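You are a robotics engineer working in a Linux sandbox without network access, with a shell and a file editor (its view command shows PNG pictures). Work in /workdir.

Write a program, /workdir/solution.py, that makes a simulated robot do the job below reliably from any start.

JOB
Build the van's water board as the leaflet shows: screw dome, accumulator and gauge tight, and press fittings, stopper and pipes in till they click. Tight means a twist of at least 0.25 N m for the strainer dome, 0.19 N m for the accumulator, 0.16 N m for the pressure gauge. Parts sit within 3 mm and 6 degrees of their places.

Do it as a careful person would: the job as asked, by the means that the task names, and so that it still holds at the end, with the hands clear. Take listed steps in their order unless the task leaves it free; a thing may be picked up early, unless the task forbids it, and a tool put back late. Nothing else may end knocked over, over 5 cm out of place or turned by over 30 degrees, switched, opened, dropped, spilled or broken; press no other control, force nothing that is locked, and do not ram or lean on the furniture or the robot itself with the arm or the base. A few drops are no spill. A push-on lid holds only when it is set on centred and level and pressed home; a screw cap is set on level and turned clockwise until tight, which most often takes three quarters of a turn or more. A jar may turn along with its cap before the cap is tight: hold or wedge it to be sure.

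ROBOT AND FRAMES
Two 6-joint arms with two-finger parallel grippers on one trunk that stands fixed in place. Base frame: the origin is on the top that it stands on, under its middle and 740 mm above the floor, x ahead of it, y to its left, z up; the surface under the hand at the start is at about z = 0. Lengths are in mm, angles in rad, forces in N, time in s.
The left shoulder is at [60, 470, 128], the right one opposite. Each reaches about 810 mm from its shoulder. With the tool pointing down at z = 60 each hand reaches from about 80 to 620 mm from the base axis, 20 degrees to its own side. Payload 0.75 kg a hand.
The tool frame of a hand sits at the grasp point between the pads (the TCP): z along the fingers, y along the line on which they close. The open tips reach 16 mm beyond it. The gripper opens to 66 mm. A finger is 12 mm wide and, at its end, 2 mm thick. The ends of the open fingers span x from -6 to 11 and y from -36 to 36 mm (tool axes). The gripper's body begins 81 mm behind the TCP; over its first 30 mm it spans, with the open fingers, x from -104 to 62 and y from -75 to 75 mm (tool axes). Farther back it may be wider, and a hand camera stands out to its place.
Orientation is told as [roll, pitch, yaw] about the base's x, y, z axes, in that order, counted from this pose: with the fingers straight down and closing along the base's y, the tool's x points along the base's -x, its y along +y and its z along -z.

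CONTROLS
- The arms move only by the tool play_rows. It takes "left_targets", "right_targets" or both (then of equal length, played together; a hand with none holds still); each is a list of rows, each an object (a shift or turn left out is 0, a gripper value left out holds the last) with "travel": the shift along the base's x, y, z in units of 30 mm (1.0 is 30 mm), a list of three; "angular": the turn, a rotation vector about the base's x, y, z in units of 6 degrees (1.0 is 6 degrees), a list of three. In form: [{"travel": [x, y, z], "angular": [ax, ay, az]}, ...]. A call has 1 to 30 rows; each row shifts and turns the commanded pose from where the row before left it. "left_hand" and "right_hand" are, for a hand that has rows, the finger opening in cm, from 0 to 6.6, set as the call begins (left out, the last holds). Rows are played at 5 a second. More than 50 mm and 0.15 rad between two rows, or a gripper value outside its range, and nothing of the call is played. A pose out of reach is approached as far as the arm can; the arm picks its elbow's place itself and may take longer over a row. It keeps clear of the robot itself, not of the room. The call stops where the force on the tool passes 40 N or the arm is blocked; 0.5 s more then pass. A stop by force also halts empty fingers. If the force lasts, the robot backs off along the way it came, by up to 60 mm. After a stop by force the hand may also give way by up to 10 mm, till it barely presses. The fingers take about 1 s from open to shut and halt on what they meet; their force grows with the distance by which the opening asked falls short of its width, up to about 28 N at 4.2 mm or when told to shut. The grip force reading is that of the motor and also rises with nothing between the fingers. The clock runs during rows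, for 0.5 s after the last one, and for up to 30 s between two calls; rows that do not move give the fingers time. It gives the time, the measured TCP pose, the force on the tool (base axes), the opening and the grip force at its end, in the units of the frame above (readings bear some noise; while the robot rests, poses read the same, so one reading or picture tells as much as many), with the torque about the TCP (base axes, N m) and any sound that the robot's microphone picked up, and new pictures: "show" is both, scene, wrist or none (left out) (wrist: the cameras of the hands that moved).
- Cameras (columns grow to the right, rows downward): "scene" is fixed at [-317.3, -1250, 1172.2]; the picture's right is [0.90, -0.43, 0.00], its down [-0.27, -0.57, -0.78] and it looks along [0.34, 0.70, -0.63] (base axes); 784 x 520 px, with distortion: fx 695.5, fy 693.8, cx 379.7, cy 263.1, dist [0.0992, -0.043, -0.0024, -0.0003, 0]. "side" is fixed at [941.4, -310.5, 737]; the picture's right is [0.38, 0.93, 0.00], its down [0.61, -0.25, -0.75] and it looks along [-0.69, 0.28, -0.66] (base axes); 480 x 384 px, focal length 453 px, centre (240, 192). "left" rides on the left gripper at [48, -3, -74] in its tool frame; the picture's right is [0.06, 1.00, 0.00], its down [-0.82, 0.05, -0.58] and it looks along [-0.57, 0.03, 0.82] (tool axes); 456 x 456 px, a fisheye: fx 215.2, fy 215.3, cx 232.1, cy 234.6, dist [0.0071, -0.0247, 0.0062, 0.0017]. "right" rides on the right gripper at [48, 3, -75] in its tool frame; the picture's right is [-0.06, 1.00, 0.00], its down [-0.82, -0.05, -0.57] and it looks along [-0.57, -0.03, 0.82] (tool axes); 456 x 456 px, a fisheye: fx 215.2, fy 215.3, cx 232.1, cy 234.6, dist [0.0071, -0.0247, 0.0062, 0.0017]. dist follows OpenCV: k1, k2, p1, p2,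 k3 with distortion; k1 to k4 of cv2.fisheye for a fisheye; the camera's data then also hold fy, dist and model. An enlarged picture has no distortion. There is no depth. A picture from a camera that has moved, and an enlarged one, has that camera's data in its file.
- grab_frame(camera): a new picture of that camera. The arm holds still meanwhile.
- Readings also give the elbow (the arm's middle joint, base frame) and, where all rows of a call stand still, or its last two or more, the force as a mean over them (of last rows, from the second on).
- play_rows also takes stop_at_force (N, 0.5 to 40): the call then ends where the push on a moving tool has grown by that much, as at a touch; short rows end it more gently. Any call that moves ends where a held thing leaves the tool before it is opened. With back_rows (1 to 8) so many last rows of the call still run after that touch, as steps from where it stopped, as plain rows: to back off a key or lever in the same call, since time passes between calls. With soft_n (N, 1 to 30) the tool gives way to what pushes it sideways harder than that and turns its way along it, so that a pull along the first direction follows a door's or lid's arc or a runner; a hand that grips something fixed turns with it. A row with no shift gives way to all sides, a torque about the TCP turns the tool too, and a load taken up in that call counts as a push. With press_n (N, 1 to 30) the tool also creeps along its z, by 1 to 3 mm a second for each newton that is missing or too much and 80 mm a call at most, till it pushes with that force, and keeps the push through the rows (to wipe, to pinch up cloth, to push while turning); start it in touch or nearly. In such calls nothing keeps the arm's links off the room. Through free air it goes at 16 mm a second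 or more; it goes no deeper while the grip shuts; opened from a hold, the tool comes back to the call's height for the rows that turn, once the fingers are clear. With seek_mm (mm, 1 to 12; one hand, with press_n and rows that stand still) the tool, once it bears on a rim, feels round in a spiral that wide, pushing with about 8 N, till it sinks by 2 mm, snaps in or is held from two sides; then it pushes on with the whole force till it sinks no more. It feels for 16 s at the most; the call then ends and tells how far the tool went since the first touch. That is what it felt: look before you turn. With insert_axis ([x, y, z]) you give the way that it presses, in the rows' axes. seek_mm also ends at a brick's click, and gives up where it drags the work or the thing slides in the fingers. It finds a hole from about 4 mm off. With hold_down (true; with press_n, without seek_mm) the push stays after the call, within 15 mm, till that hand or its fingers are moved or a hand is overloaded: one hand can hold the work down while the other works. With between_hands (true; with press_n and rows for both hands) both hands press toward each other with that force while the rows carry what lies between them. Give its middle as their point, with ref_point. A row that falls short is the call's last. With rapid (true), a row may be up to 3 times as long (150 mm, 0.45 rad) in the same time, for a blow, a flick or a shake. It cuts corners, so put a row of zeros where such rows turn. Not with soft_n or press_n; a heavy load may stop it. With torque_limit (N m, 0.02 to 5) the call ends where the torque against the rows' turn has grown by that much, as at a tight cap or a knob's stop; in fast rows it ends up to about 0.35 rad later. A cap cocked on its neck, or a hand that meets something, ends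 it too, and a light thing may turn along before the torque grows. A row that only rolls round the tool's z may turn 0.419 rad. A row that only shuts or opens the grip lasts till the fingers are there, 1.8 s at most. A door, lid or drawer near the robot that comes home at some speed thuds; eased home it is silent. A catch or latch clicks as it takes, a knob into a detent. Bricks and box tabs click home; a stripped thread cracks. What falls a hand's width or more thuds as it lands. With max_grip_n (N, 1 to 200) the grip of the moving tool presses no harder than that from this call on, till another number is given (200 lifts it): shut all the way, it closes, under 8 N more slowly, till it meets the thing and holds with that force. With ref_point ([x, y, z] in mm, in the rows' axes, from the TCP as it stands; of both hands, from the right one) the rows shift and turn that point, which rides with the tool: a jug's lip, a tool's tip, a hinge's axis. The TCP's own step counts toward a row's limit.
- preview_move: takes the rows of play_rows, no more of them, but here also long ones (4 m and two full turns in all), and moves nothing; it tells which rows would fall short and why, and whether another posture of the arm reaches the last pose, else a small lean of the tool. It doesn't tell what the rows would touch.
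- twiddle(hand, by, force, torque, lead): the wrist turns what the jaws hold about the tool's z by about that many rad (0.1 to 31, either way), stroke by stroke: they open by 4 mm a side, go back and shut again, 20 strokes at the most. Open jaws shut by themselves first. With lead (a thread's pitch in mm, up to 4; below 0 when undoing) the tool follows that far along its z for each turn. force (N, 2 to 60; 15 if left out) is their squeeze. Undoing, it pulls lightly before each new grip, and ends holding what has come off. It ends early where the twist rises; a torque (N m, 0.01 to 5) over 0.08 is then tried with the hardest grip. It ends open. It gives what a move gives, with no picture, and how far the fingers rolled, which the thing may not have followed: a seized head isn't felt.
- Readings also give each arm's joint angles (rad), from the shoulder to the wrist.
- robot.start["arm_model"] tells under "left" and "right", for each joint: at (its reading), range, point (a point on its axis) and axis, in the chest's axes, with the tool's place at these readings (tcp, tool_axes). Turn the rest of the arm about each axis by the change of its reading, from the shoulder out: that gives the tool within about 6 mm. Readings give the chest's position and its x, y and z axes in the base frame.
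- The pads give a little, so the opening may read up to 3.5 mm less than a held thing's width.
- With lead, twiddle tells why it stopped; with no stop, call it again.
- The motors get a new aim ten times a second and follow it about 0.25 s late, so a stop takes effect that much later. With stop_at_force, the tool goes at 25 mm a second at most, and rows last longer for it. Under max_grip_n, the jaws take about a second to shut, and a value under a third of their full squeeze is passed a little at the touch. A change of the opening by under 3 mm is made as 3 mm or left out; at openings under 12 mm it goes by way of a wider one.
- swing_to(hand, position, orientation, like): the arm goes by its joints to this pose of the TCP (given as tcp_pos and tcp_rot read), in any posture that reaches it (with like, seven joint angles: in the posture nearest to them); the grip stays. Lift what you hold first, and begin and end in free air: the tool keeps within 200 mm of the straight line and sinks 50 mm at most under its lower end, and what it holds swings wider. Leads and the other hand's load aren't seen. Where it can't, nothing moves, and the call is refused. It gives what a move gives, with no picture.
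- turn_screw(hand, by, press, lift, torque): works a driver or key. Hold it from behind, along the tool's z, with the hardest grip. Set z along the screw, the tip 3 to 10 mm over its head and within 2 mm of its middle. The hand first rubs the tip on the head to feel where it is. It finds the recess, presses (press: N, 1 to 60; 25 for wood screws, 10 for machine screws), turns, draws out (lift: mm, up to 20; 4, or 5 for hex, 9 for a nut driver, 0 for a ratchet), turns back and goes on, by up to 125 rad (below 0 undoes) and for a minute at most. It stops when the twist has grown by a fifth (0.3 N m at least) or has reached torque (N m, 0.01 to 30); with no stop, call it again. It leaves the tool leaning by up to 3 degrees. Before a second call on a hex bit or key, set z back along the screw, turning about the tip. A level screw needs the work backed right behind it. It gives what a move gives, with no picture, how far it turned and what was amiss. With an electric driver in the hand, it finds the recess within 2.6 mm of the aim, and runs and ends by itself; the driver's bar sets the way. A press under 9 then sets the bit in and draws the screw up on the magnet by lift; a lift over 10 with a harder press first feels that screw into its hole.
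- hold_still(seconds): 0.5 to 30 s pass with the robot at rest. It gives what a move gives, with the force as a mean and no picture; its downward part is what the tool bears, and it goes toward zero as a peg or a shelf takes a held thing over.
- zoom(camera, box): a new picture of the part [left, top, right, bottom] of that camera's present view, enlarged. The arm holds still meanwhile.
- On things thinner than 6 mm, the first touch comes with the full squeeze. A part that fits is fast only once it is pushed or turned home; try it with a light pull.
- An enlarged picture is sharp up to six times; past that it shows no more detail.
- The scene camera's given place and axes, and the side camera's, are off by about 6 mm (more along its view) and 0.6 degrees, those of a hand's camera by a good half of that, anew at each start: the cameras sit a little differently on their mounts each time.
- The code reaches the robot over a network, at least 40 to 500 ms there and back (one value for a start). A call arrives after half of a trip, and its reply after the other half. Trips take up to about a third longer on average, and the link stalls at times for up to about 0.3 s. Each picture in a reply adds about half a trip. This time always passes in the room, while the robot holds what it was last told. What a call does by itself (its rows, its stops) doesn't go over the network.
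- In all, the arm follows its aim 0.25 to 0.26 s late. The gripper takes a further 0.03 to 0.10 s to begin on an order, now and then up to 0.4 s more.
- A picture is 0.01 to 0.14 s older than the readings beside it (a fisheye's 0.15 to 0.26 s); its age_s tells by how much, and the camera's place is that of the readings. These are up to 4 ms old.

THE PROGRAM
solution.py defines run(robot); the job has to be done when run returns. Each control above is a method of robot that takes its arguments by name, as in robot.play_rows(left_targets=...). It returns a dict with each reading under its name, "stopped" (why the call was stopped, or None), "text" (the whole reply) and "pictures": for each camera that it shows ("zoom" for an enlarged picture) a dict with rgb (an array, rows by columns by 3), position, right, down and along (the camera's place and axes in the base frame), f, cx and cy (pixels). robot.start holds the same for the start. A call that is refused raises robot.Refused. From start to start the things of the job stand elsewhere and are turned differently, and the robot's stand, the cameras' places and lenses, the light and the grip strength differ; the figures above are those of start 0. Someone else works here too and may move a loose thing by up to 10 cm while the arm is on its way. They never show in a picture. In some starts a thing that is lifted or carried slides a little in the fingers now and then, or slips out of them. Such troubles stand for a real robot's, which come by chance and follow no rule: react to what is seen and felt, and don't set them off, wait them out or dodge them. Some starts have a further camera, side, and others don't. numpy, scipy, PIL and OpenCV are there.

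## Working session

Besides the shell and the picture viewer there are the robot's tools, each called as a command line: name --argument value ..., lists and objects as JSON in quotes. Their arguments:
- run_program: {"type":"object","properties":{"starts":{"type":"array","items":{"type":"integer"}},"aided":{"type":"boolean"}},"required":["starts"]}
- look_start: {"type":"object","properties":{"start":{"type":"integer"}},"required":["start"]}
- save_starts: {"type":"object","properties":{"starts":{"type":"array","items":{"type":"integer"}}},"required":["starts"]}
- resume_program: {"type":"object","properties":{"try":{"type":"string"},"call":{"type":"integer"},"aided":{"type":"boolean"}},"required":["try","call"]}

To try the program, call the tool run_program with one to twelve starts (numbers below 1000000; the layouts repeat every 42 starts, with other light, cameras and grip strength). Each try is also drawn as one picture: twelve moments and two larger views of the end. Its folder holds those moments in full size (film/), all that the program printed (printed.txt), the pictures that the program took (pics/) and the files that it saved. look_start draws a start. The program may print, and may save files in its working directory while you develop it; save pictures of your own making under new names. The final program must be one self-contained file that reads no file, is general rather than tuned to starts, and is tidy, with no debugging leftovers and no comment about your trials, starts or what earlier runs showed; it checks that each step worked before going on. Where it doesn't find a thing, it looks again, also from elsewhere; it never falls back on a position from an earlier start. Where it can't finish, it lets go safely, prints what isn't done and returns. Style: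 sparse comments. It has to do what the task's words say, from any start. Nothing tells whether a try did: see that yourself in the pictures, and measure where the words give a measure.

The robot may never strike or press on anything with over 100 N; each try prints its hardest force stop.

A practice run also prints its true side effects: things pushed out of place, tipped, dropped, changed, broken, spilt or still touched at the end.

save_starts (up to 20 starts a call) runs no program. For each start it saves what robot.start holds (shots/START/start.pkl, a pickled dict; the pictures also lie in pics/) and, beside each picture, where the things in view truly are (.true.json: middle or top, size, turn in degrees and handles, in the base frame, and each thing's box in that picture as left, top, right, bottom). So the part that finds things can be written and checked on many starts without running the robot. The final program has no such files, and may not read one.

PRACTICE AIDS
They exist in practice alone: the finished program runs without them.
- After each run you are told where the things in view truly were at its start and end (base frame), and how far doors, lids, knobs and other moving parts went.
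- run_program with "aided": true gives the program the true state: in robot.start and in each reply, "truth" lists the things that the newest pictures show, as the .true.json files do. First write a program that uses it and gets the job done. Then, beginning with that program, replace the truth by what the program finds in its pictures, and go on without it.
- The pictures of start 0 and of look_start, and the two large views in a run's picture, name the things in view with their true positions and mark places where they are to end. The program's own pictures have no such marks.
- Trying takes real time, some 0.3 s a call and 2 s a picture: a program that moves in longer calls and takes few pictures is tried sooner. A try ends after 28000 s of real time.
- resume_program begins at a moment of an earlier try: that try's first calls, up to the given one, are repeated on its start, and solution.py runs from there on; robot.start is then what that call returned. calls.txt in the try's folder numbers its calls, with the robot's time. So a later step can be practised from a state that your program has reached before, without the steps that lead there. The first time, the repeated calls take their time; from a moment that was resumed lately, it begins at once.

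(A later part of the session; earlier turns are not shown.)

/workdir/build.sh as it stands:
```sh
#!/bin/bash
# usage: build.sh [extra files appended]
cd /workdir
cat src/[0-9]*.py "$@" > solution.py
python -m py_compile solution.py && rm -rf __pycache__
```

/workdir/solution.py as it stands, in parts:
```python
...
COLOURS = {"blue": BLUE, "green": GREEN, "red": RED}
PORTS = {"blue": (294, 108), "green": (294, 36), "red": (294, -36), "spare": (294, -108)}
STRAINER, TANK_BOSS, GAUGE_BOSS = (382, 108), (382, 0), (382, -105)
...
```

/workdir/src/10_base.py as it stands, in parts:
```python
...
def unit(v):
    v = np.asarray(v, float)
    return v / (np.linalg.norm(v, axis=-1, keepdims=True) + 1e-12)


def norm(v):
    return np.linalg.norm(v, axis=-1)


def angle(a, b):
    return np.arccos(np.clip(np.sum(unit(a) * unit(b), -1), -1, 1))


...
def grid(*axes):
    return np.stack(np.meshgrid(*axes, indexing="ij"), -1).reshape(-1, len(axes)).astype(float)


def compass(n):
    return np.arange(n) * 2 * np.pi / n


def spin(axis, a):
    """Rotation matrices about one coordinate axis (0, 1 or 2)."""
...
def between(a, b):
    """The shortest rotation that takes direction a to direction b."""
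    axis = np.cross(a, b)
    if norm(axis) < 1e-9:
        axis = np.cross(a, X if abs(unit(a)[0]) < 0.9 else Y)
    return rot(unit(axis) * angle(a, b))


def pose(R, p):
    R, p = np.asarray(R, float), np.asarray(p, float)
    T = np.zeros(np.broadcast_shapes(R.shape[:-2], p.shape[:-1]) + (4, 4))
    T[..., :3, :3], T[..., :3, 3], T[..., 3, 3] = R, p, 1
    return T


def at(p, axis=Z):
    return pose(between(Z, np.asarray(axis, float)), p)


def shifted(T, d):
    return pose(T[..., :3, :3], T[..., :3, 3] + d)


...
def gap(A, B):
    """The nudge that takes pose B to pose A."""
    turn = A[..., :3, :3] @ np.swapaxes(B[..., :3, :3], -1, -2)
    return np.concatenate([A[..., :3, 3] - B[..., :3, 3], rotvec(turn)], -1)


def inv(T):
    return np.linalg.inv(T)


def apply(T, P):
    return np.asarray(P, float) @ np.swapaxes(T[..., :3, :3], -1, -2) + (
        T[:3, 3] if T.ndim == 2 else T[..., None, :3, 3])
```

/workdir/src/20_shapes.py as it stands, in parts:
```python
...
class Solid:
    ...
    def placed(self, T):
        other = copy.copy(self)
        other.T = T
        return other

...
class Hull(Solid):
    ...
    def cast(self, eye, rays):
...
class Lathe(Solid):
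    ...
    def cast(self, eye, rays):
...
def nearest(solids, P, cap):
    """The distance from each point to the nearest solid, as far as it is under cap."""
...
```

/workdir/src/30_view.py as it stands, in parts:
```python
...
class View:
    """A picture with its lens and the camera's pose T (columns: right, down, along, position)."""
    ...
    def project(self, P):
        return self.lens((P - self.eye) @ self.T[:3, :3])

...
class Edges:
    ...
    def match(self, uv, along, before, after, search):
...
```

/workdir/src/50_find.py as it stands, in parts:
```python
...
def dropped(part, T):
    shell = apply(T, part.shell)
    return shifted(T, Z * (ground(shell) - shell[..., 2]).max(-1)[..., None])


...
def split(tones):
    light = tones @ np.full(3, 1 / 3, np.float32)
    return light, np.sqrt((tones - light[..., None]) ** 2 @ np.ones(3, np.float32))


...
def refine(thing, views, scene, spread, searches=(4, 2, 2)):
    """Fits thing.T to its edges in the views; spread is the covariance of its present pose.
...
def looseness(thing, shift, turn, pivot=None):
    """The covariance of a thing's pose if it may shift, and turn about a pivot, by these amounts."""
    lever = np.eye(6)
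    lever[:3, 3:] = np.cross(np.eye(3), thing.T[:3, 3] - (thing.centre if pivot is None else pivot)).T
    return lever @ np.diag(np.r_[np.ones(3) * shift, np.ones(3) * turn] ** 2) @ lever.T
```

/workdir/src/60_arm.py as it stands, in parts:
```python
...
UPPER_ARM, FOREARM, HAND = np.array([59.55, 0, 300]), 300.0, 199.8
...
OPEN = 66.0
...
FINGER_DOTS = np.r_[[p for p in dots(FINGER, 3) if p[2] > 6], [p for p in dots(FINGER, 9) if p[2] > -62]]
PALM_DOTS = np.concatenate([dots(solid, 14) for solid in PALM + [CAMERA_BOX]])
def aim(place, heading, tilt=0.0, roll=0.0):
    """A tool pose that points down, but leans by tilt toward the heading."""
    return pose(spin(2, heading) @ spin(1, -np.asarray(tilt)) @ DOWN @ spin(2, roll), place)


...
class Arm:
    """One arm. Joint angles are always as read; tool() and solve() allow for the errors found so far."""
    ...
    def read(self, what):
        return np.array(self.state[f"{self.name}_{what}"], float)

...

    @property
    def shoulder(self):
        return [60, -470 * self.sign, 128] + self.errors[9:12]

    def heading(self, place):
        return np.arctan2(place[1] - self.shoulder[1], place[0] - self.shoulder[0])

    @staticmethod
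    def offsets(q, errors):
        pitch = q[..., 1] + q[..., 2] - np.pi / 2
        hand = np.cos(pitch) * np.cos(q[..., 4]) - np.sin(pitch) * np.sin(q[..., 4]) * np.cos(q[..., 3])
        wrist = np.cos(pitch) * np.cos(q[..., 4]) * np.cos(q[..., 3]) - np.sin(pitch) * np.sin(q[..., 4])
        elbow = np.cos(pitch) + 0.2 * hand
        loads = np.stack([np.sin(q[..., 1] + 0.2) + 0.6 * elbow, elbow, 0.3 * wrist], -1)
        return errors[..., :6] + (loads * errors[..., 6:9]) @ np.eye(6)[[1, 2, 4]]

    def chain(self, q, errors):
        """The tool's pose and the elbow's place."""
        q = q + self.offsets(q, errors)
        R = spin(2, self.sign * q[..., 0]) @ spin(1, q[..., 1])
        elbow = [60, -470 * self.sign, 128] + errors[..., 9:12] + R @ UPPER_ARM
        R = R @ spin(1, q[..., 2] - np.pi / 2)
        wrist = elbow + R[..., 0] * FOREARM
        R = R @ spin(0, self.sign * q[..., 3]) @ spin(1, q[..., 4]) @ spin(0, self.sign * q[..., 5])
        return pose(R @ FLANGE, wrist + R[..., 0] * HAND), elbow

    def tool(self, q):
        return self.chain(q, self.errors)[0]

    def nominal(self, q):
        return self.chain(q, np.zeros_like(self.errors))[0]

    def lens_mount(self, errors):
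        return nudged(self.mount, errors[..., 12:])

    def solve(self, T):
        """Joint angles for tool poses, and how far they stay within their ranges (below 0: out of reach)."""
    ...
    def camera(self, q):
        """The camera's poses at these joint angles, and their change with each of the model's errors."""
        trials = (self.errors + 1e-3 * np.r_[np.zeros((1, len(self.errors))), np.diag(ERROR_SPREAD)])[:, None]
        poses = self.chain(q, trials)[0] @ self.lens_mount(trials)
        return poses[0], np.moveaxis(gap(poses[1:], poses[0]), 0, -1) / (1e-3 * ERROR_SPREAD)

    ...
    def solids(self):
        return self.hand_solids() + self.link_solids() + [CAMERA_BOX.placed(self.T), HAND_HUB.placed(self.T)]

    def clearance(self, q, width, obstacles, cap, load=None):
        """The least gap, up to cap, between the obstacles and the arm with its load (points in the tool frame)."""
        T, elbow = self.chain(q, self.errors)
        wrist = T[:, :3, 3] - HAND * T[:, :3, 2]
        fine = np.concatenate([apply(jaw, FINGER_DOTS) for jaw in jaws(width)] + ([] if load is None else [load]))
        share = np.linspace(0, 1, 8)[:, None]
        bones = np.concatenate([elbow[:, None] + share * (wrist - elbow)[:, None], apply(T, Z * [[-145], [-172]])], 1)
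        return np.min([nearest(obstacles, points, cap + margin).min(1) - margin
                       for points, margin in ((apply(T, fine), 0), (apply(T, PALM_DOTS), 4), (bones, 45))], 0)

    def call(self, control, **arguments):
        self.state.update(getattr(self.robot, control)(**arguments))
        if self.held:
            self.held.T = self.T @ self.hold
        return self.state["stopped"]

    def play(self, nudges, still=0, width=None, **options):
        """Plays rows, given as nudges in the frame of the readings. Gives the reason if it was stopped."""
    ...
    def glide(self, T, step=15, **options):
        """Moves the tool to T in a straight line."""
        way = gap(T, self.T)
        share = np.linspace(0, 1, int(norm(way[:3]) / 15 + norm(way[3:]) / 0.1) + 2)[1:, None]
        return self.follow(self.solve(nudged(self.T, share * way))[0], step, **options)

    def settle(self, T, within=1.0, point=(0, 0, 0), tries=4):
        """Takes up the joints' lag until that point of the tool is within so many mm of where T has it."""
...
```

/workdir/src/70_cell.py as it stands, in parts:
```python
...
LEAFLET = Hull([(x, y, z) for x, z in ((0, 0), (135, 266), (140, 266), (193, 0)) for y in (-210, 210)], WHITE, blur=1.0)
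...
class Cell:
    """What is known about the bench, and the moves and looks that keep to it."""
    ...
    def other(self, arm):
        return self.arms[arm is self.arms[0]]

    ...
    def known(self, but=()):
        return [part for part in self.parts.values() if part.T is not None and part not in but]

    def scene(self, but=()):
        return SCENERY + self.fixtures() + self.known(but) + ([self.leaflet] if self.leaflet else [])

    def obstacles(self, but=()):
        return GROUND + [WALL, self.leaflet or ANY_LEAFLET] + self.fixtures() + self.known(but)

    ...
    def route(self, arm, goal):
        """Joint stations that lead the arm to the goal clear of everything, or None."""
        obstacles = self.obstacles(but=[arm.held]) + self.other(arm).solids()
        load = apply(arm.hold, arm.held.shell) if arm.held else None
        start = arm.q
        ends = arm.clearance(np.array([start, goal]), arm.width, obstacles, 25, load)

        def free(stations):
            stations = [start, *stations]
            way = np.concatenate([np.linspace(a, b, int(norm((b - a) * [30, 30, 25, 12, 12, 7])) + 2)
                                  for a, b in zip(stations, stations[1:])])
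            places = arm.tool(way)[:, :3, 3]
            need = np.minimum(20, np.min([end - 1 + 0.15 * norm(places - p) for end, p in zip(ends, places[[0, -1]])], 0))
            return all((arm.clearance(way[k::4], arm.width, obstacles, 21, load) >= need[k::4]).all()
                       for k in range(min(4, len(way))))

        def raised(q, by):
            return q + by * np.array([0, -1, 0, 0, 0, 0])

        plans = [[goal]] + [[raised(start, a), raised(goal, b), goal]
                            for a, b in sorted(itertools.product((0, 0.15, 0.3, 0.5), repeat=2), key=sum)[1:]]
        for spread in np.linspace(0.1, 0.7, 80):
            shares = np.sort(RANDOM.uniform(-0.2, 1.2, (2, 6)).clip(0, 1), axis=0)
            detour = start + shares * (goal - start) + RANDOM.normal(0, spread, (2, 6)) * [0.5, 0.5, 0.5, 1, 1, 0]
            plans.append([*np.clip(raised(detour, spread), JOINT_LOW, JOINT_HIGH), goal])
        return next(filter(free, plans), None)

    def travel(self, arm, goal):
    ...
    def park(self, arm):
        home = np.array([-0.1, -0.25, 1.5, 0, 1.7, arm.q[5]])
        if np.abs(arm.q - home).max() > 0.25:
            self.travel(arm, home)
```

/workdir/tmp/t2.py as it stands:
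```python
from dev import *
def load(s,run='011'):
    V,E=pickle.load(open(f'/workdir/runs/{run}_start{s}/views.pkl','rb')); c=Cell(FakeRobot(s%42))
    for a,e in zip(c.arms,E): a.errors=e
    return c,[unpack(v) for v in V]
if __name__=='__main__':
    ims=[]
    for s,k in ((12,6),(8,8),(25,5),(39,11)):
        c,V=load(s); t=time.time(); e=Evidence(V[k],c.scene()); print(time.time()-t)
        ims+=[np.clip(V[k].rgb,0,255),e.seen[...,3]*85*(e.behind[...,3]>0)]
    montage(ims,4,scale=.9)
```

```bash
cd /workdir && cat > src/75_plan.py <<'E'
# ---------------------------------------------------------------- choosing grasps

# Where the pads may meet a part: (height along its axis, radius there, cost).
HANDLES = {
    "seal": [(2, 27, 0)],
    "screen": [(32, 15, 0), (24, 15, 0.2)],
    "dome": [(30, 26, 0)],
    "accumulator": [(68, 28, 0), (52, 28, 0.4), (86, 28, 0.3)],
    "gauge": [(35, 21, 0)],
    "fitting": [(47, 12, 0), (37, 12, 0.2), (27, 12, 1.0)],
    "stopper": [(28, 11, 0), (9, 6, 2.0)],
    "pipe": [(54, 6, 0), (40, 6, 0.3)],
}
SPINS = compass(24)
APPROACH = 45.0


def kind(part):
    return part.name.split()[-1]


def upright(T):
    """The same pose of a turned part, but with its y level."""
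    axis = T[:3, 2]
    return pose(spin(2, np.arctan2(axis[1], axis[0])) @ spin(1, angle(axis, Z)), T[:3, 3])


def backed(T, distance):
    return shifted(T, -distance * T[..., :3, 2])


class Grasps:
    """All the ways to hold a part, apart from the turn about its axis."""

    def __init__(self, part):
        self.part = part
        handles = np.array(HANDLES[kind(part)], float)
        which, self.depth, self.slant = grid(range(len(handles)), (-13,) if kind(part) == "seal" else (0, -6, -9),
                                             np.radians(np.arange(-170, 181, 10))).T
        self.height, self.radius, self.cost = handles[which.astype(int)].T
        self.cost = self.cost + (self.depth / 12) ** 2
        self.poses = backed(aim(Z * self.height[:, None], 0, self.slant), -self.depth[:, None])

    def tools(self, T):
        return upright(T) @ pose(spin(2, SPINS), np.zeros(3)) @ self.poses[:, None]


class Station:
    """A pose of a part, with the cost of holding it there for one arm, by grasp and turn."""

    def __init__(self, grasps, arm, T, rise):
        self.grasps, self.arm, self.T, self.rise, self.checked = grasps, arm, T, rise, False
        self.tools = grasps.tools(T)
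        tilt = angle(self.tools[..., :3, 2], -Z)
        cant = np.abs(self.tools[..., 2, 1])
        self.costs = np.where((tilt < 1.3) & (cant < 0.75), tilt ** 2 + 5 * cant ** 2 + grasps.cost[:, None] / 2, np.inf)
        self.widths = np.broadcast_to(np.minimum(2 * grasps.radius + 16, OPEN)[:, None], tilt.shape).copy()
        able = np.isfinite(self.costs)
        tools = self.tools[able]
        slack = arm.solve(np.array([tools, backed(tools, APPROACH), shifted(tools, Z * rise)]))[1].min(0)
        self.costs[able] += np.where(slack > 0, 0.05 / (slack + 0.03), np.inf)

    def check(self, obstacles, wanted):
        """Adds the cost of tight room, and picks the openings."""
        self.checked = True
        self.costs[~wanted] = np.inf
        grasp, turn = np.nonzero(np.isfinite(self.costs))
        for batch in np.array_split(np.arange(len(grasp)), len(grasp) // 300 + 1) if len(grasp) else ():
            where = grasp[batch], turn[batch]
            tools, span = self.tools[where], 2 * self.grasps.radius[where[0]]
            widths = np.minimum(span + np.array([[18], [12], [7]]), OPEN)
            room = np.array([self.arm.finger_room(tools, width, obstacles, 9) for width in widths])
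            choice = np.minimum(room, (widths - span) / 2 * 0.8).round(1).argmax(0), np.arange(len(span))
            self.widths[where], room = widths[choice], room[choice]
            for way in (backed(tools, 12), backed(tools, 28), shifted(tools, Z * self.rise / 2)):
                room = np.minimum(room, self.arm.finger_room(way, widths[choice], obstacles, 9))
            for way in (tools, backed(tools, APPROACH), shifted(tools, Z * self.rise)):
                if (room > 0).any():
                    room[room > 0] = np.minimum(room[room > 0],
                                                self.arm.body_room(self.arm.solve(way[room > 0])[0], obstacles, 9))
            self.costs[where] += np.where(room > 0, 4 / (np.abs(room) + 1) + 5 / (widths[choice] - span), np.inf)

    def best(self, grasp):
        turn = self.costs[grasp].argmin()
        return self.tools[grasp, turn], self.widths[grasp, turn]


E
python - <<'E'
p='/workdir/src/60_arm.py'; s=open(p).read()
a=s.index("    def clearance("); b=s.index("    def call(")
s=s[:a]+'''    @staticmethod
    def finger_room(T, width, obstacles, cap):
        points = FINGER_DOTS + Y * np.reshape(width, (-1, 1, 1)) / 2
        return nearest(obstacles, apply(T, np.concatenate([points, points * [1, -1, 1]], 1)), cap).min(1)

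    def body_room(self, q, obstacles, cap):
        T, elbow = self.chain(q, self.errors)
        forearm = T[:, :3, 3] - HAND * T[:, :3, 2] - elbow
        bones = np.concatenate([elbow[:, None] + np.linspace(0, 1, 8)[:, None] * forearm[:, None],
                                apply(T, Z * [[-145], [-172]])], 1)
        return np.min([nearest(obstacles, points, cap + margin).min(1) - margin
                       for points, margin in ((apply(T, PALM_DOTS), 6), (bones, 48))], 0)

    def room(self, q, obstacles, cap):
        """The least gap, up to cap, between the obstacles and the arm with what it holds."""
        T = self.tool(q)
        room = np.minimum(self.finger_room(T, self.width, obstacles, cap), self.body_room(q, obstacles, cap))
        if self.held:
            room = np.minimum(room, nearest(obstacles, apply(T @ self.hold, self.held.shell), cap).min(1))
        return room

'''+s[b:]
open(p,'w').write(s)
p='/workdir/src/70_cell.py'; s=open(p).read()
s=s.replace('''        load = apply(arm.hold, arm.held.shell) if arm.held else None
''','').replace("arm.clearance(np.array([start, goal]), arm.width, obstacles, 25, load)","arm.room(np.array([start, goal]), obstacles, 25)").replace("arm.clearance(way[k::4], arm.width, obstacles, 21, load)","arm.room(way[k::4], obstacles, 21)")
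open(p,'w').write(s)
E
cat > tmp/t6.py <<'E'
from t3 import *
def loaded(s):
    c,V=load(s); det,lf=pickle.load(open(f'/workdir/tmp/det{s}.pkl','rb')); c.leaflet=LEAFLET.placed(lf)
    for n,T in det.items(): c.parts[n].T=T
    return c,V
GOALS={'seal':(*STRAINER,52),'screen':(*STRAINER,51),'dome':(*STRAINER,58),'accumulator':(*TANK_BOSS,50),'gauge':(*GAUGE_BOSS,50),**{f'{k} fitting':(*PORTS[k],43) for k in COLOURS},'stopper':(*PORTS['spare'],43),**{f'{k} pipe':(*PORTS[k],84) for k in COLOURS}}
if __name__=='__main__':
  for s in map(int,sys.argv[1:]):
    c,V=loaded(s); print(s,end=': '); t=time.time()
    for n,g in GOALS.items():
        p=c.parts[n]; G=Grasps(p); o=[]
        for a in c.arms:
            A,B=Station(G,a,p.T,30),Station(G,a,at(g),25); ob=c.obstacles([p])
            A.check(ob,np.isfinite(B.costs.min(1))); B.check(ob,np.isfinite(A.costs.min(1)))
            tot=A.costs.min(1)+B.costs.min(1); k=tot.argmin(); o.append((tot[k],a.name[0],np.degrees(G.slant[k]),G.height[k],G.depth[k]))
        print(n[:2]+n[-2:],'%.1f %s %d/%d/%d'%min(o) if np.isfinite(min(o)[0]) else '--',end=' | ')
        p.T=at(g)
    print(round(time.time()-t))
E
python tmp/t6.py 0 8 11 12 16 17 > tmp/o1 & python tmp/t6.py 19 25 32 33 38 39; wait; cat tmp/o1
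```

```text
19: seal 3.3 l 0/2/-13 | scen 1.7 l 0/32/0 | dome 1.7 l 0/30/0 | acor 3.3 l -50/68/0 | gage 5.9 l 59/35/-9 | blng 3.2 r -50/47/-9 | grng 3.8 r 50/47/-9 | reng 4.2 r 50/47/-6 | ster 4.0 r 50/28/-9 | blpe 1.7 r 20/54/0 | grpe 1.6 r 10/54/0 | repe 1.5 r 0/54/0 | 4
25: seal 3.4 l 0/2/-13 | scen 1.6 l 0/32/0 | dome 1.7 l 10/30/0 | acor 3.3 l -40/68/0 | gage 3.3 r 50/35/0 | blng 6.0 r 70/27/-6 | grng -- | reng -- | ster -- | blpe 1.8 r 20/54/0 | grpe 1.6 r 10/54/0 | repe 1.5 r 0/54/0 | 4
32: seal 3.3 l 0/2/-13 | scen 4.7 l -70/32/-9 | dome 1.7 l -10/30/0 | acor -- | gage 2.5 r 29/35/0 | blng -- | grng 3.7 l 40/47/-9 | reng 3.7 r 50/47/-9 | ster -- | blpe 1.8 r 20/54/0 | grpe 1.6 r 10/54/0 | repe 1.5 r 0/54/0 | 4
33: seal 3.3 l 0/2/-13 | scen 1.7 l 0/32/0 | dome 1.7 l 0/30/0 | acor 3.4 l -50/68/0 | gage -- | blng 8.1 r 70/47/-9 | grng 3.8 r 50/47/-9 | reng 4.8 r 70/37/-9 | ster -- | blpe 2.1 r 29/54/0 | grpe 1.7 r 10/54/0 | repe 1.5 r 0/54/0 | 4
38: seal 3.3 l 0/2/-13 | scen 1.6 l 0/32/0 | dome 1.7 l 0/30/0 | acor 3.8 l -70/68/0 | gage 5.8 l 59/35/-9 | blng -- | grng 4.2 r 70/47/-9 | reng 3.7 r 50/47/-9 | ster -- | blpe 1.7 r 20/54/0 | grpe 1.5 r 10/54/0 | repe 1.5 r 0/54/0 | 5
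39: seal 3.3 l 0/2/-13 | scen 1.6 l 0/32/0 | dome 1.7 l 0/30/0 | acor 3.7 l -50/68/0 | gage 4.7 l 59/35/-9 | blng 6.2 r 50/37/-9 | grng 3.7 r 50/47/-9 | reng -- | ster -- | blpe 1.8 r 20/54/0 | grpe 1.5 r 10/54/0 | repe 1.5 r 0/54/0 | 4
0: seal 3.3 l 0/2/-13 | scen 1.6 l 0/32/0 | dome 1.7 l 0/30/0 | acor 3.3 l -50/68/0 | gage 5.9 l 59/35/-9 | blng -- | grng 3.8 r 50/47/-9 | reng -- | ster -- | blpe 1.8 r 20/54/0 | grpe 1.6 r 10/54/0 | repe 1.5 r 0/54/0 | 5
8: seal 3.7 l 29/2/-13 | scen 1.6 l 0/32/0 | dome 1.7 l 0/30/0 | acor -- | gage 4.7 l -59/35/-9 | blng 4.4 r 50/47/-9 | grng 3.7 r 40/47/-9 | reng -- | ster -- | blpe 1.8 r 20/54/0 | grpe 1.5 r 10/54/0 | repe 1.5 r 0/54/0 | 4
11: seal 3.3 l 0/2/-13 | scen 1.6 l 0/32/0 | dome 1.7 l 0/30/0 | acor 3.5 l -40/68/0 | gage 5.8 l 59/35/-9 | blng 4.1 r 59/37/-9 | grng -- | reng -- | ster 4.2 r 50/28/-9 | blpe 1.8 r 20/54/0 | grpe 1.5 r 10/54/0 | repe 1.5 r 0/54/0 | 4
12: seal 3.3 l 0/2/-13 | scen 3.6 l 59/32/-6 | dome 1.7 l 10/30/0 | acor 3.8 l 50/86/-6 | gage -- | blng 4.8 r 70/37/-6 | grng 5.0 r 70/37/-9 | reng 4.4 r 59/47/-6 | ster 4.2 r 50/28/-9 | blpe 1.6 r 10/54/0 | grpe 1.5 r 0/54/0 | repe 1.5 r 0/54/0 | 4
16: seal 3.3 l 0/2/-13 | scen 1.6 l 0/32/0 | dome 1.7 l 10/30/0 | acor 3.6 l -40/68/0 | gage 2.6 r 40/35/0 | blng -- | grng 4.2 r 70/47/-9 | reng 4.4 r 59/47/-9 | ster 2.1 r 0/28/-6 | blpe 1.8 r 20/54/0 | grpe 1.5 r 10/54/0 | repe 1.5 r 0/54/0 | 5
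17: seal 3.3 l 0/2/-13 | scen 1.7 l 0/32/0 | dome 1.8 l -10/30/0 | acor 3.4 l -40/68/0 | gage 2.0 l 20/35/0 | blng 4.0 r 50/47/-9 | grng 3.7 r 50/47/-6 | reng 3.8 r 40/47/-9 | ster 6.1 r -59/28/-9 | blpe 2.1 r 29/54/0 | grpe 1.6 r 10/54/0 | repe 1.5 r 0/54/0 | 5
```

```bash
cd /workdir && cat > tmp/x_log.py <<'E'
import pickle,time,os,re
from PIL import Image
np.set_printoptions(linewidth=200,suppress=True,precision=2)
START=int(re.search(r'start(\d+)',os.getcwd()).group(1))
DBG=open('dbg.txt','w')
def log(*a): print(*a,file=DBG,flush=True)
def pack(v):
    v=copy.copy(v); v.rgb=np.uint8(np.round(v.rgb*255/v.white)); v.usable=np.uint8(v.usable); return dict(v.__dict__)
_call=Arm.call; NCALL=[0]; VERB=[0]
def call(self,control,**k):
    r=_call(self,control,**k); NCALL[0]+=1; s=self.state
    extra=[l for l in s['text'].split('\n') if not re.match(r'(t:|left_|right_|chest|left joints|right joints)',l)]
    opts={a:b for a,b in k.items() if 'targets' not in a}
    if VERB[0] or extra or r or opts:
        T=self.T
        log(f"  #{NCALL[0]} t{s['t']} {self.name[0]}",control if control!='play_rows' else len(k[self.name+'_targets']),opts or '',T[:3,3].round(1),'tilt',np.degrees(angle(T[:3,2],-Z)).round(1),'F',self.read('wrist_force'),'M',self.read('torque'),'w',self.width,self.read('grasp_force'),('tip',self.held.T[:3,3].round(1),self.held.axis[:2]) if self.held else '',r or '',*extra)
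    return r
Arm.call=call
_look=Cell.look; NV=[0]
def look(self,arm,picture=None):
    e=arm.camera(arm.q[None])[0][0]; v=_look(self,arm,picture); NCALL[0]+=picture is None; NV[0]+=1
    log(f'  look{NV[0]} {arm.name[0]} {v.share:.2f}',gap(v.T,e)[:3].round(1))
    pickle.dump(dict(view=pack(v),parts={n:p.T for n,p in self.parts.items()},tool=arm.T,width=arm.width,arm=arm.name,held=arm.held and arm.held.name,leaflet=self.leaflet and self.leaflet.T,errors=[a.errors for a in self.arms],state={k:x for k,x in self.state.items() if k not in('pictures','truth')}),open(f'v{NV[0]}.pkl','wb'))
    return v
Cell.look=look
NS=[0]
def snap(c,P,tag,size=130):
    for cam in ('side','scene'):
        if cam not in c.robot.start['pictures']: continue
        v=View(c.robot.start['pictures'][cam]); Q=np.asarray(P,float)-Y*np.mean([a.errors[10] for a in c.arms]); u,w=v.project(Q); h=size/2*v.focal[0]/norm(Q-v.eye)
        try: r=c.robot.zoom(camera=cam,box=[int(u-h*1.25),int(w-h),int(u+h*1.25),int(w+h)]); NCALL[0]+=1
        except c.robot.Refused as e: continue
        Image.fromarray(r['pictures']['zoom']['rgb']).save(f'z{NS[0]:02d}_{tag}_{cam}.png')
    NS[0]+=1
def checkpoint(c):
    pickle.dump(([(a.errors,a.doubt,a.sightings,a.mount,a.held and a.held.name,a.hold) for a in c.arms],{n:p.T for n,p in c.parts.items()},c.leaflet.T),open(f'cp{NCALL[0]}.pkl','wb')); log('CHECKPOINT',NCALL[0])
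E
cat > tmp/x_exp.py <<'E'
def survey(c):
    for a in c.arms: c.look(a,c.robot.start['pictures'][a.name])
    det,lf=pickle.load(open(f'/workdir/tmp/det{START}.pkl','rb')); c.leaflet=LEAFLET.placed(lf)
    for n,T in det.items(): c.parts[n].T=T
    for a in c.arms:
        c.park(c.other(a))
        for x,y,z,tilt,roll in [(340,90,210,0.25,0.9),(230,300,190,-0.25,-0.7),(490,250,230,0.2,-1.2)]:
            p=np.array([x,-a.sign*y,z]); c.travel(a,a.solve(aim(p,a.heading(p),tilt,-a.sign*roll))[0]); c.look(a)
def plan(c,p,goal,arms=None,sign=0):
    G=Grasps(p); o=[]
    if sign: G.cost=G.cost+np.where(G.slant*sign<0,20,0)
    for a in arms or c.arms:
        A,B=Station(G,a,p.T,30),Station(G,a,goal,25); ob=c.obstacles([p])
        A.check(ob,np.isfinite(B.costs.min(1))); B.check(ob,np.isfinite(A.costs.min(1)))
        tot=A.costs.min(1)+B.costs.min(1); k=tot.argmin(); o.append((tot[k],a,A.best(k),B.best(k),k))
    b=min(o,key=lambda x:x[0]); k=b[4]; log('PLAN',p.name,b[0],b[1].name,np.degrees(G.slant[k]),G.height[k],G.depth[k])
    return b[1:4]
def measure(c,a,views):
    p=a.held; R=np.kron(np.eye(2),a.T[:3,:3]); h=a.hold
    sh,d=refine(p,views,c.scene([p]),R@looseness(p.placed(a.hold),[2,1,2],[.02,.05,.02],np.zeros(3))@R.T,(8,4,2))
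    a.hold=inv(a.T)@p.T; log('  hold',round(sh,2),gap(a.hold,h)*[1,1,1,57,57,57],np.sqrt(np.diag(d))[:3])
def pick(c,a,p,tool,width,force=200):
    c.park(c.other(a)); a.play([],still=1,width=width)
    c.travel(a,a.solve(backed(tool,APPROACH))[0]); a.settle(backed(tool,APPROACH),2)
    old=p.T; v=c.look(a); sh,_=refine(p,[v],c.scene([p]),looseness(p,[1.5,1.5,.5],[.01,.01,.05])); log('  track',sh,gap(p.T,old))
    tool=shifted(tool,p.centre-apply(old,p.middle))
    VERB[0]=1
    a.glide(backed(tool,22)); a.settle(backed(tool,22),1.2); a.glide(tool,8); a.settle(tool,1.2)
    a.play([],still=7,width=0,max_grip_n=force); snap(c,p.centre,'grip')
    h=inv(a.T)@p.T; ax=h[:3,2]; h=pose(between(ax,ax*[1,0,1]),np.zeros(3))@h; h[1,3]=0
    a.held,a.hold=p,h; measure(c,a,[c.look(a)])
    a.glide(shifted(a.T,Z*35)); measure(c,a,[c.look(a)])
def target(a,goal,like):
    T=goal@pose(spin(2,compass(720)),np.zeros(3))@inv(a.hold)
    return T[norm(gap(T,like)[:,3:]).argmin()]
def observe(c,a,P):
    b=c.other(a); ob=c.obstacles()+a.solids()
    hd,el,d=grid(compass(16),(0.5,0.7,0.9),(150,190,240)).T
    sight=spin(2,hd)@spin(1,el)@X
    T=aim(np.zeros(3),hd,np.pi/2-el-0.25); T=shifted(T,P-sight*d[:,None]-T[:,:3,:3]@b.mount[:3,3])
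    q,sl=b.solve(T); own=unit((P-(a.T@a.mount)[:3,3]))
    for k in np.argsort(d/100+2*np.abs(sight@own)):
        if sl[k]>.05 and b.room(q[k:k+1],ob,30)[0]>22:
            eye=P-sight[k]*d[k]; pts=P+grid((-10,10),(-10,10),(-10,10))
            if (cast(a.solids()+c.known([a.held]),eye,unit(pts-eye))[0]>d[k]-25).mean()>.7:
                c.travel(b,q[k]); return c.look(b)
def hover(c,a,goal,like,rise=25,watch=True):
    p=a.held; up=shifted(goal,Z*rise)
    c.travel(a,a.solve(target(a,up,like))[0]); a.settle(target(a,up,like),2)
    v=c.look(a); measure(c,a,[v])
    if watch:
        w=observe(c,a,p.T[:3,3])
        if w: measure(c,a,[v,w])
def lower(c,a,goal,like,h):
    T=target(a,shifted(goal,Z*h),like); a.glide(T,6); a.settle(T,.7,a.hold[:3,3])
def release(c,a,width):
    p=a.held; a.play([],still=4,width=width); a.held=None; a.glide(backed(a.T,APPROACH),10)
    vs=[c.look(x) for x in c.arms]; sh,_=refine(p,vs,c.scene([p]),looseness(p,3,.1),(8,4,2)); log('  placed',sh,p.T[:3,3],p.axis); snap(c,p.centre,'placed')
def top(c,p,h,width):
    o=[]
    for a in c.arms:
        T=aim(p.T[:3,3]+Z*h,compass(24)); q,sl=a.solve(T); sl=np.minimum(sl,a.solve(backed(T,p.length-h+20))[1]); ob=c.obstacles([p])
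        room=np.minimum(a.finger_room(T,width,ob,5),a.body_room(q,ob,5)); cost=np.where(sl>0,abs(q[:,5])*.1-room-q[:,2],np.inf); k=cost.argmin(); o.append((cost[k],a,T[k]))
    _,a,T=min(o,key=lambda x:x[0]); log('TOP',[x[0] for x in o]); c.park(c.other(a)); a.play([],still=1,width=width); U=backed(T,p.length-h+20)
    c.travel(a,a.solve(backed(U,15))[0]); a.glide(U); a.settle(U,1.5); c.look(a); a.settle(U,1); a.glide(T,8); a.settle(T,.8); return a
def down(c,a,n,step=1.5):
    for i in range(n): a.play([np.r_[0,0,-step,0,0,0]],still=2)
def e_strainer(c):
    p=c.parts['seal']; g=at([*STRAINER,53]); a,(t,w),(like,w2)=plan(c,p,g); pick(c,a,p,t,w,6); hover(c,a,g,like); lower(c,a,g,like,10); lower(c,a,g,like,0); release(c,a,w2)
    p=c.parts['screen']; g=at([*STRAINER,52]); a,(t,w),(like,w2)=plan(c,p,g); pick(c,a,p,t,w,15); hover(c,a,g,like); lower(c,a,g,like,12); down(c,a,10,2); release(c,a,w2)
    p=c.parts['dome']; p.T=dropped(p,at(p.centre)); g=at([*STRAINER,56]); a,(t,w),(like,w2)=plan(c,p,g); pick(c,a,p,t,w,15); hover(c,a,g,like,55); lower(c,a,g,like,42); lower(c,a,g,like,8); checkpoint(c); down(c,a,7,2); snap(c,p.centre,'down')
    a.held=None
    for i in range(2): a.call('twiddle',hand=a.name,by=12,torque=0.33,lead=2); snap(c,p.centre,'tw')
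    a.held=p; release(c,a,66)
def e_fit(c,sign):
    p=c.parts['green fitting']; g=at([*PORTS['green'],37]); a,(t,w),(like,w2)=plan(c,p,g,sign=sign); pick(c,a,p,t,w); hover(c,a,g,like,38); lower(c,a,g,like,26); measure(c,a,[c.look(x) for x in c.arms]); lower(c,a,g,like,20); checkpoint(c); snap(c,p.centre,'over')
    down(c,a,12,2); snap(c,p.centre,'down'); release(c,a,w2); checkpoint(c)
    a=top(c,p,52,36); a.play([],still=7,width=0); a.play([],still=10,press_n=28); snap(c,p.centre,'pressed'); a.hold=inv(a.T)@g; a.held=p; release(c,a,36)
    p=c.parts['green pipe']; g=at([*PORTS['green'],79]); a,(t,w),(like,w2)=plan(c,p,g); pick(c,a,p,t,w); hover(c,a,g,like,38); lower(c,a,g,like,20); checkpoint(c)
    a.play([],still=10,press_n=28,seek_mm=4,insert_axis=[0,0,-1]); snap(c,p.centre,'pressed'); release(c,a,w2)
def e_boss(c,n,xy,h):
    p=c.parts[n]; g=at([*xy,47]); a,(t,w),(like,w2)=plan(c,p,g); pick(c,a,p,t,w); hover(c,a,g,like,30); lower(c,a,g,like,16); measure(c,a,[c.look(x) for x in c.arms]); lower(c,a,g,like,10); checkpoint(c); snap(c,p.T[:3,3],'over')
    down(c,a,8,2); snap(c,p.T[:3,3],'down'); release(c,a,w2); checkpoint(c); p.T=at([*xy,p.T[2,3]])
    a=top(c,p,h,min(66,2*p.radius+14))
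    for i in range(2): a.call('twiddle',hand=a.name,by=12,torque=0.26,lead=2); snap(c,p.T[:3,3],'tw')
    a.hold=inv(a.T)@p.T; a.held=p; release(c,a,66)
def run(robot):
    c=Cell(robot); survey(c)
    if START in(0,33): e_strainer(c)
    if START==19: e_fit(c,1)
    if START==39: e_fit(c,-1)
    if START==17: e_boss(c,'accumulator',TANK_BOSS,95)
    if START==16: e_boss(c,'gauge',GAUGE_BOSS,42)
E
./build.sh tmp/x_log.py tmp/x_exp.py
```

```text
(no output)
```

run_program --starts '[0,19,39,17,16]'

```text
start 0: the program crashed; ended at 63 s after 37 calls; force stops 0; side effects: none; picture: runs/012_start0/film.png
truly, at the start (base frame, mm): dome seal middle [325.0, 230.0, 19.0], turned -90.0 degrees; strainer screen middle [199.0, -32.0, 31.0], turned 141.0 degrees; strainer dome middle [327.0, 314.0, 34.0], turned -34.0 degrees; accumulator middle [241.0, 249.0, 36.0], turned -14.0 degrees; pressure gauge middle [336.0, 420.0, 23.0], turned -108.0 degrees; check fitting middle [441.0, -384.0, 21.0], turned -84.0 degrees; pipe tail middle [380.0, -320.0, 49.0], turned -90.0 degrees; check fitting middle [331.0, -408.0, 21.0], turned -161.0 degrees; pipe tail middle [380.0, -390.0, 49.0], turned -90.0 degrees; check fitting middle [304.0, -247.0, 21.0], turned 148.0 degrees; pipe tail middle [380.0, -250.0, 49.0], turned -90.0 degrees; port stopper middle [180.0, -413.0, 13.0], turned 103.0 degrees; manifold plate middle [340.0, -20.0, 36.0], turned -90.0 degrees; water kit board middle [330.0, -20.0, 15.0], turned -90.0 degrees; water board leaflet middle [607.0, 32.0, 133.0], turned -89.0 degrees
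truly, at the end (base frame, mm): dome seal middle [324.0, 231.0, 19.0], turned -92.0 degrees; strainer screen middle [199.0, -32.0, 31.0], turned 141.0 degrees; strainer dome middle [327.0, 314.0, 34.0], turned -34.0 degrees; accumulator middle [241.0, 249.0, 36.0], turned -14.0 degrees; pressure gauge middle [336.0, 420.0, 23.0], turned -108.0 degrees; check fitting middle [441.0, -384.0, 21.0], turned -84.0 degrees; pipe tail middle [380.0, -320.0, 49.0], turned -90.0 degrees; check fitting middle [331.0, -408.0, 21.0], turned -161.0 degrees; pipe tail middle [380.0, -390.0, 49.0], turned -90.0 degrees; check fitting middle [304.0, -247.0, 21.0], turned 148.0 degrees; pipe tail middle [380.0, -250.0, 49.0], turned -90.0 degrees; port stopper middle [180.0, -413.0, 13.0], turned 103.0 degrees; manifold plate middle [340.0, -20.0, 36.0], turned -90.0 degrees; water kit board middle [330.0, -20.0, 15.0], turned -90.0 degrees; water board leaflet middle [607.0, 32.0, 133.0], turned -89.0 degrees; orange t-shirt middle [398.0, -757.0, 32.0], its own corners (two of the hem, then the upper outer ends) [[337.0, -761.0, 2.0], [390.0, -755.0, 1.0], [431.0, -858.0, 1.0], [347.0, -682.0, 1.0]], the middle of its top edge [481.0, -766.0, 3.0], 18% lying open
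truly, parts that move: label printer cover turns from 0 (shut) to 110 (open) degrees: -0 at the start, -0 to -0 on the way, -0 at the end
Traceback (most recent call last):
  File "solution.py", line 1351, in run
    if START in(0,33): e_strainer(c)
                       ~~~~~~~~~~^^^
  File "solution.py", line 1331, in e_strainer
    p=c.parts['seal']; g=at([*STRAINER,53]); a,(t,w),(like,w2)=plan(c,p,g); pick(c,a,p,t,w,6); hover(c,a,g,like); lower(c,a,g,like,10); lower(c,a,g,like,0); release(c,a,w2)
                                                                            ~~~~^^^^^^^^^^^^^
  File "solution.py", line 1294, in pick
    a.glide(shifted(a.T,Z*35)); measure(c,a,[c.look(a)])
    ~~~~~~~^^^^^^^^^^^^^^^^^^^
  File "solution.py", line 994, in glide
    return self.follow(self.solve(nudged(self.T, share * way))[0], step, **options)
           ~~~~~~~~~~~^^^^^^^^^^^^^^^^^^^^^^^^^^^^^^^^^^^^^^^^^^^^^^^^^^^^^^^^^^^^^
  File "solution.py", line 987, in follow
    raise Trouble(f"the {self.name} arm was stopped: {stopped}")
<run_path>.Trouble: the left arm was stopped: stopped in row 5 (left hand): the held thing left the tool; the commanded pose is now the measured one

start 19: the program ran to its end; ended at 205 s after 137 calls; force stops 0; side effects: none; picture: runs/012_start19/film.png
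truly, at the start (base frame, mm): dome seal middle [325.0, 230.0, 19.0], turned -90.0 degrees; strainer screen middle [218.0, -50.0, 31.0], turned 84.0 degrees; strainer dome middle [236.0, 286.0, 34.0], turned -91.0 degrees; accumulator middle [599.0, 390.0, 27.0], turned -166.0 degrees; pressure gauge middle [220.0, 371.0, 32.0], turned -130.0 degrees; check fitting middle [480.0, -268.0, 17.0], turned 36.0 degrees; pipe tail middle [380.0, -320.0, 49.0], turned -90.0 degrees; check fitting middle [130.0, -310.0, 12.0], turned 4.0 degrees; pipe tail middle [380.0, -390.0, 49.0], turned -90.0 degrees; check fitting middle [447.0, -435.0, 21.0], turned 162.0 degrees; pipe tail middle [380.0, -250.0, 49.0], turned -90.0 degrees; port stopper middle [339.0, -301.0, 20.0], turned -145.0 degrees; manifold plate middle [340.0, -20.0, 36.0], turned -90.0 degrees; water kit board middle [330.0, -20.0, 15.0], turned -90.0 degrees; water board leaflet middle [588.0, -13.0, 133.0], turned -89.0 degrees
truly, at the end (base frame, mm): dome seal middle [325.0, 230.0, 19.0], turned -90.0 degrees; strainer screen middle [218.0, -50.0, 31.0], turned 84.0 degrees; strainer dome middle [236.0, 286.0, 34.0], turned -91.0 degrees; accumulator middle [599.0, 390.0, 27.0], turned -166.0 degrees; pressure gauge middle [220.0, 371.0, 32.0], turned -130.0 degrees; check fitting middle [481.0, -268.0, 17.0], turned 36.0 degrees; pipe tail middle [380.0, -320.0, 49.0], turned -90.0 degrees; check fitting middle [294.0, 16.0, 67.0], turned 48.0 degrees; pipe tail middle [56.0, 259.0, 7.0], turned -67.0 degrees; check fitting middle [447.0, -435.0, 21.0], turned 162.0 degrees; pipe tail middle [380.0, -250.0, 49.0], turned -90.0 degrees; port stopper middle [340.0, -301.0, 20.0], turned -145.0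 degrees; manifold plate middle [340.0, -20.0, 36.0], turned -90.0 degrees; water kit board middle [330.0, -20.0, 15.0], turned -90.0 degrees; water board leaflet middle [588.0, -13.0, 133.0], turned -89.0 degrees
truly, parts that move: label printer cover turns from 0 (shut) to 110 (open) degrees: -0 at the start, -0 to -0 on the way, -0 at the end

start 39: the program ran to its end; ended at 198 s after 146 calls; force stops 1, the hardest at 40 N; side effects: none; picture: runs/012_start39/film.png
truly, at the start (base frame, mm): dome seal middle [325.0, 230.0, 19.0], turned -90.0 degrees; strainer screen middle [260.0, 191.0, 31.0], turned -147.0 degrees; strainer dome middle [343.0, 402.0, 34.0], turned -163.0 degrees; accumulator middle [252.0, 422.0, 34.0], turned 34.0 degrees; pressure gauge middle [497.0, 340.0, 16.0], turned 98.0 degrees; check fitting middle [495.0, -277.0, 13.0], turned -129.0 degrees; pipe tail middle [380.0, -320.0, 49.0], turned -90.0 degrees; check fitting middle [449.0, -496.0, 12.0], turned 139.0 degrees; pipe tail middle [380.0, -390.0, 49.0], turned -90.0 degrees; check fitting middle [359.0, -426.0, 21.0], turned 72.0 degrees; pipe tail middle [380.0, -250.0, 49.0], turned -90.0 degrees; port stopper middle [496.0, -407.0, 18.0], turned 20.0 degrees; manifold plate middle [340.0, -20.0, 36.0], turned -90.0 degrees; water kit board middle [330.0, -20.0, 15.0], turned -90.0 degrees; water board leaflet middle [597.0, -22.0, 133.0], turned -90.0 degrees
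truly, at the end (base frame, mm): dome seal middle [325.0, 230.0, 19.0], turned -90.0 degrees; strainer screen middle [260.0, 191.0, 31.0], turned -147.0 degrees; strainer dome middle [343.0, 402.0, 34.0], turned -163.0 degrees; accumulator middle [252.0, 423.0, 34.0], turned 34.0 degrees; pressure gauge middle [497.0, 340.0, 16.0], turned 98.0 degrees; check fitting middle [495.0, -276.0, 13.0], turned -126.0 degrees; pipe tail middle [380.0, -320.0, 49.0], turned -90.0 degrees; check fitting middle [294.0, 16.0, 67.0], turned 90.0 degrees; pipe tail middle [294.0, 16.0, 119.0], turned -150.0 degrees; check fitting middle [359.0, -426.0, 21.0], turned 72.0 degrees; pipe tail middle [380.0, -250.0, 49.0], turned -90.0 degrees; port stopper middle [496.0, -407.0, 18.0], turned 20.0 degrees; manifold plate middle [340.0, -20.0, 36.0], turned -90.0 degrees; water kit board middle [330.0, -20.0, 15.0], turned -90.0 degrees; water board leaflet middle [597.0, -22.0, 133.0], turned -90.0 degrees

start 17: the program ran to its end; ended at 228 s after 102 calls; force stops 0; side effects: none; picture: runs/012_start17/film.png
truly, at the start (base frame, mm): dome seal middle [325.0, 280.0, 19.0], turned -90.0 degrees; strainer screen middle [208.0, 313.0, 31.0], turned 6.0 degrees; strainer dome middle [222.0, 418.0, 34.0], turned 35.0 degrees; accumulator middle [65.0, 119.0, 28.0], turned -20.0 degrees; pressure gauge middle [360.0, 393.0, 32.0], turned 93.0 degrees; check fitting middle [204.0, -235.0, 21.0], turned 107.0 degrees; pipe tail middle [380.0, -270.0, 49.0], turned -90.0 degrees; check fitting middle [200.0, -178.0, 21.0], turned -174.0 degrees; pipe tail middle [380.0, -340.0, 49.0], turned -90.0 degrees; check fitting middle [221.0, -103.0, 21.0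], turned -45.0 degrees; pipe tail middle [380.0, -200.0, 49.0], turned -90.0 degrees; port stopper middle [289.0, -407.0, 14.0], turned -53.0 degrees; manifold plate middle [340.0, 30.0, 36.0], turned -90.0 degrees; water kit board middle [330.0, 30.0, 15.0], turned -90.0 degrees; water board leaflet middle [590.0, 97.0, 133.0], turned -92.0 degrees
truly, at the end (base frame, mm): dome seal middle [325.0, 280.0, 19.0], turned -90.0 degrees; strainer screen middle [208.0, 313.0, 31.0], turned 6.0 degrees; strainer dome middle [222.0, 418.0, 34.0], turned 35.0 degrees; accumulator middle [382.0, 30.0, 112.0], turned -105.0 degrees; pressure gauge middle [360.0, 393.0, 32.0], turned 93.0 degrees; check fitting middle [204.0, -235.0, 21.0], turned 107.0 degrees; pipe tail middle [380.0, -270.0, 49.0], turned -90.0 degrees; check fitting middle [200.0, -178.0, 21.0], turned -174.0 degrees; pipe tail middle [380.0, -340.0, 49.0], turned -90.0 degrees; check fitting middle [221.0, -103.0, 21.0], turned -45.0 degrees; pipe tail middle [380.0, -200.0, 49.0], turned -90.0 degrees; port stopper middle [289.0, -407.0, 14.0], turned -63.0 degrees; manifold plate middle [340.0, 30.0, 36.0], turned -90.0 degrees; water kit board middle [330.0, 30.0, 15.0], turned -90.0 degrees; water board leaflet middle [590.0, 97.0, 133.0], turned -92.0 degrees; orange t-shirt middle [398.0, -707.0, 32.0], its own corners (two of the hem, then the upper outer ends) [[337.0, -711.0, 2.0], [390.0, -705.0, 1.0], [431.0, -808.0, 1.0], [347.0, -632.0, 1.0]], the middle of its top edge [481.0, -716.0, 3.0], 18% lying open
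truly, parts that move: label printer cover turns from 0 (shut) to 110 (open) degrees: -0 at the start, -0 to -0 on the way, -0 at the end

start 16: the program ran to its end; ended at 171 s after 93 calls; force stops 0; side effects: none; picture: runs/012_start16/film.png
truly, at the start (base frame, mm): dome seal middle [325.0, 230.0, 19.0], turned -90.0 degrees; strainer screen middle [349.0, 308.0, 31.0], turned 120.0 degrees; strainer dome middle [418.0, 421.0, 32.0], turned 123.0 degrees; accumulator middle [109.0, 56.0, 27.0], turned 176.0 degrees; pressure gauge middle [220.0, 219.0, 32.0], turned 153.0 degrees; check fitting middle [301.0, -385.0, 21.0], turned 158.0 degrees; pipe tail middle [380.0, -320.0, 49.0], turned -90.0 degrees; check fitting middle [487.0, -361.0, 14.0], turned 106.0 degrees; pipe tail middle [380.0, -390.0, 49.0], turned -90.0 degrees; check fitting middle [158.0, -213.0, 12.0], turned -169.0 degrees; pipe tail middle [380.0, -250.0, 49.0], turned -90.0 degrees; port stopper middle [210.0, -466.0, 18.0], turned -97.0 degrees; manifold plate middle [340.0, -20.0, 36.0], turned -90.0 degrees; water kit board middle [330.0, -20.0, 15.0], turned -90.0 degrees; water board leaflet middle [596.0, -25.0, 133.0], turned -91.0 degrees
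truly, at the end (base frame, mm): dome seal middle [325.0, 230.0, 19.0], turned -90.0 degrees; strainer screen middle [349.0, 308.0, 31.0], turned 120.0 degrees; strainer dome middle [418.0, 421.0, 32.0], turned 124.0 degrees; accumulator middle [109.0, 56.0, 27.0], turned 176.0 degrees; pressure gauge middle [382.0, -125.0, 71.0], turned -91.0 degrees; check fitting middle [301.0, -385.0, 21.0], turned 158.0 degrees; pipe tail middle [380.0, -320.0, 49.0], turned -90.0 degrees; check fitting middle [487.0, -360.0, 13.0], turned 107.0 degrees; pipe tail middle [380.0, -390.0, 49.0], turned -90.0 degrees; check fitting middle [158.0, -213.0, 12.0], turned -169.0 degrees; pipe tail middle [380.0, -250.0, 49.0], turned -90.0 degrees; port stopper middle [210.0, -466.0, 18.0], turned -97.0 degrees; manifold plate middle [340.0, -20.0, 36.0], turned -90.0 degrees; water kit board middle [330.0, -20.0, 15.0], turned -90.0 degrees; water board leaflet middle [596.0, -25.0, 133.0], turned -91.0 degrees
```

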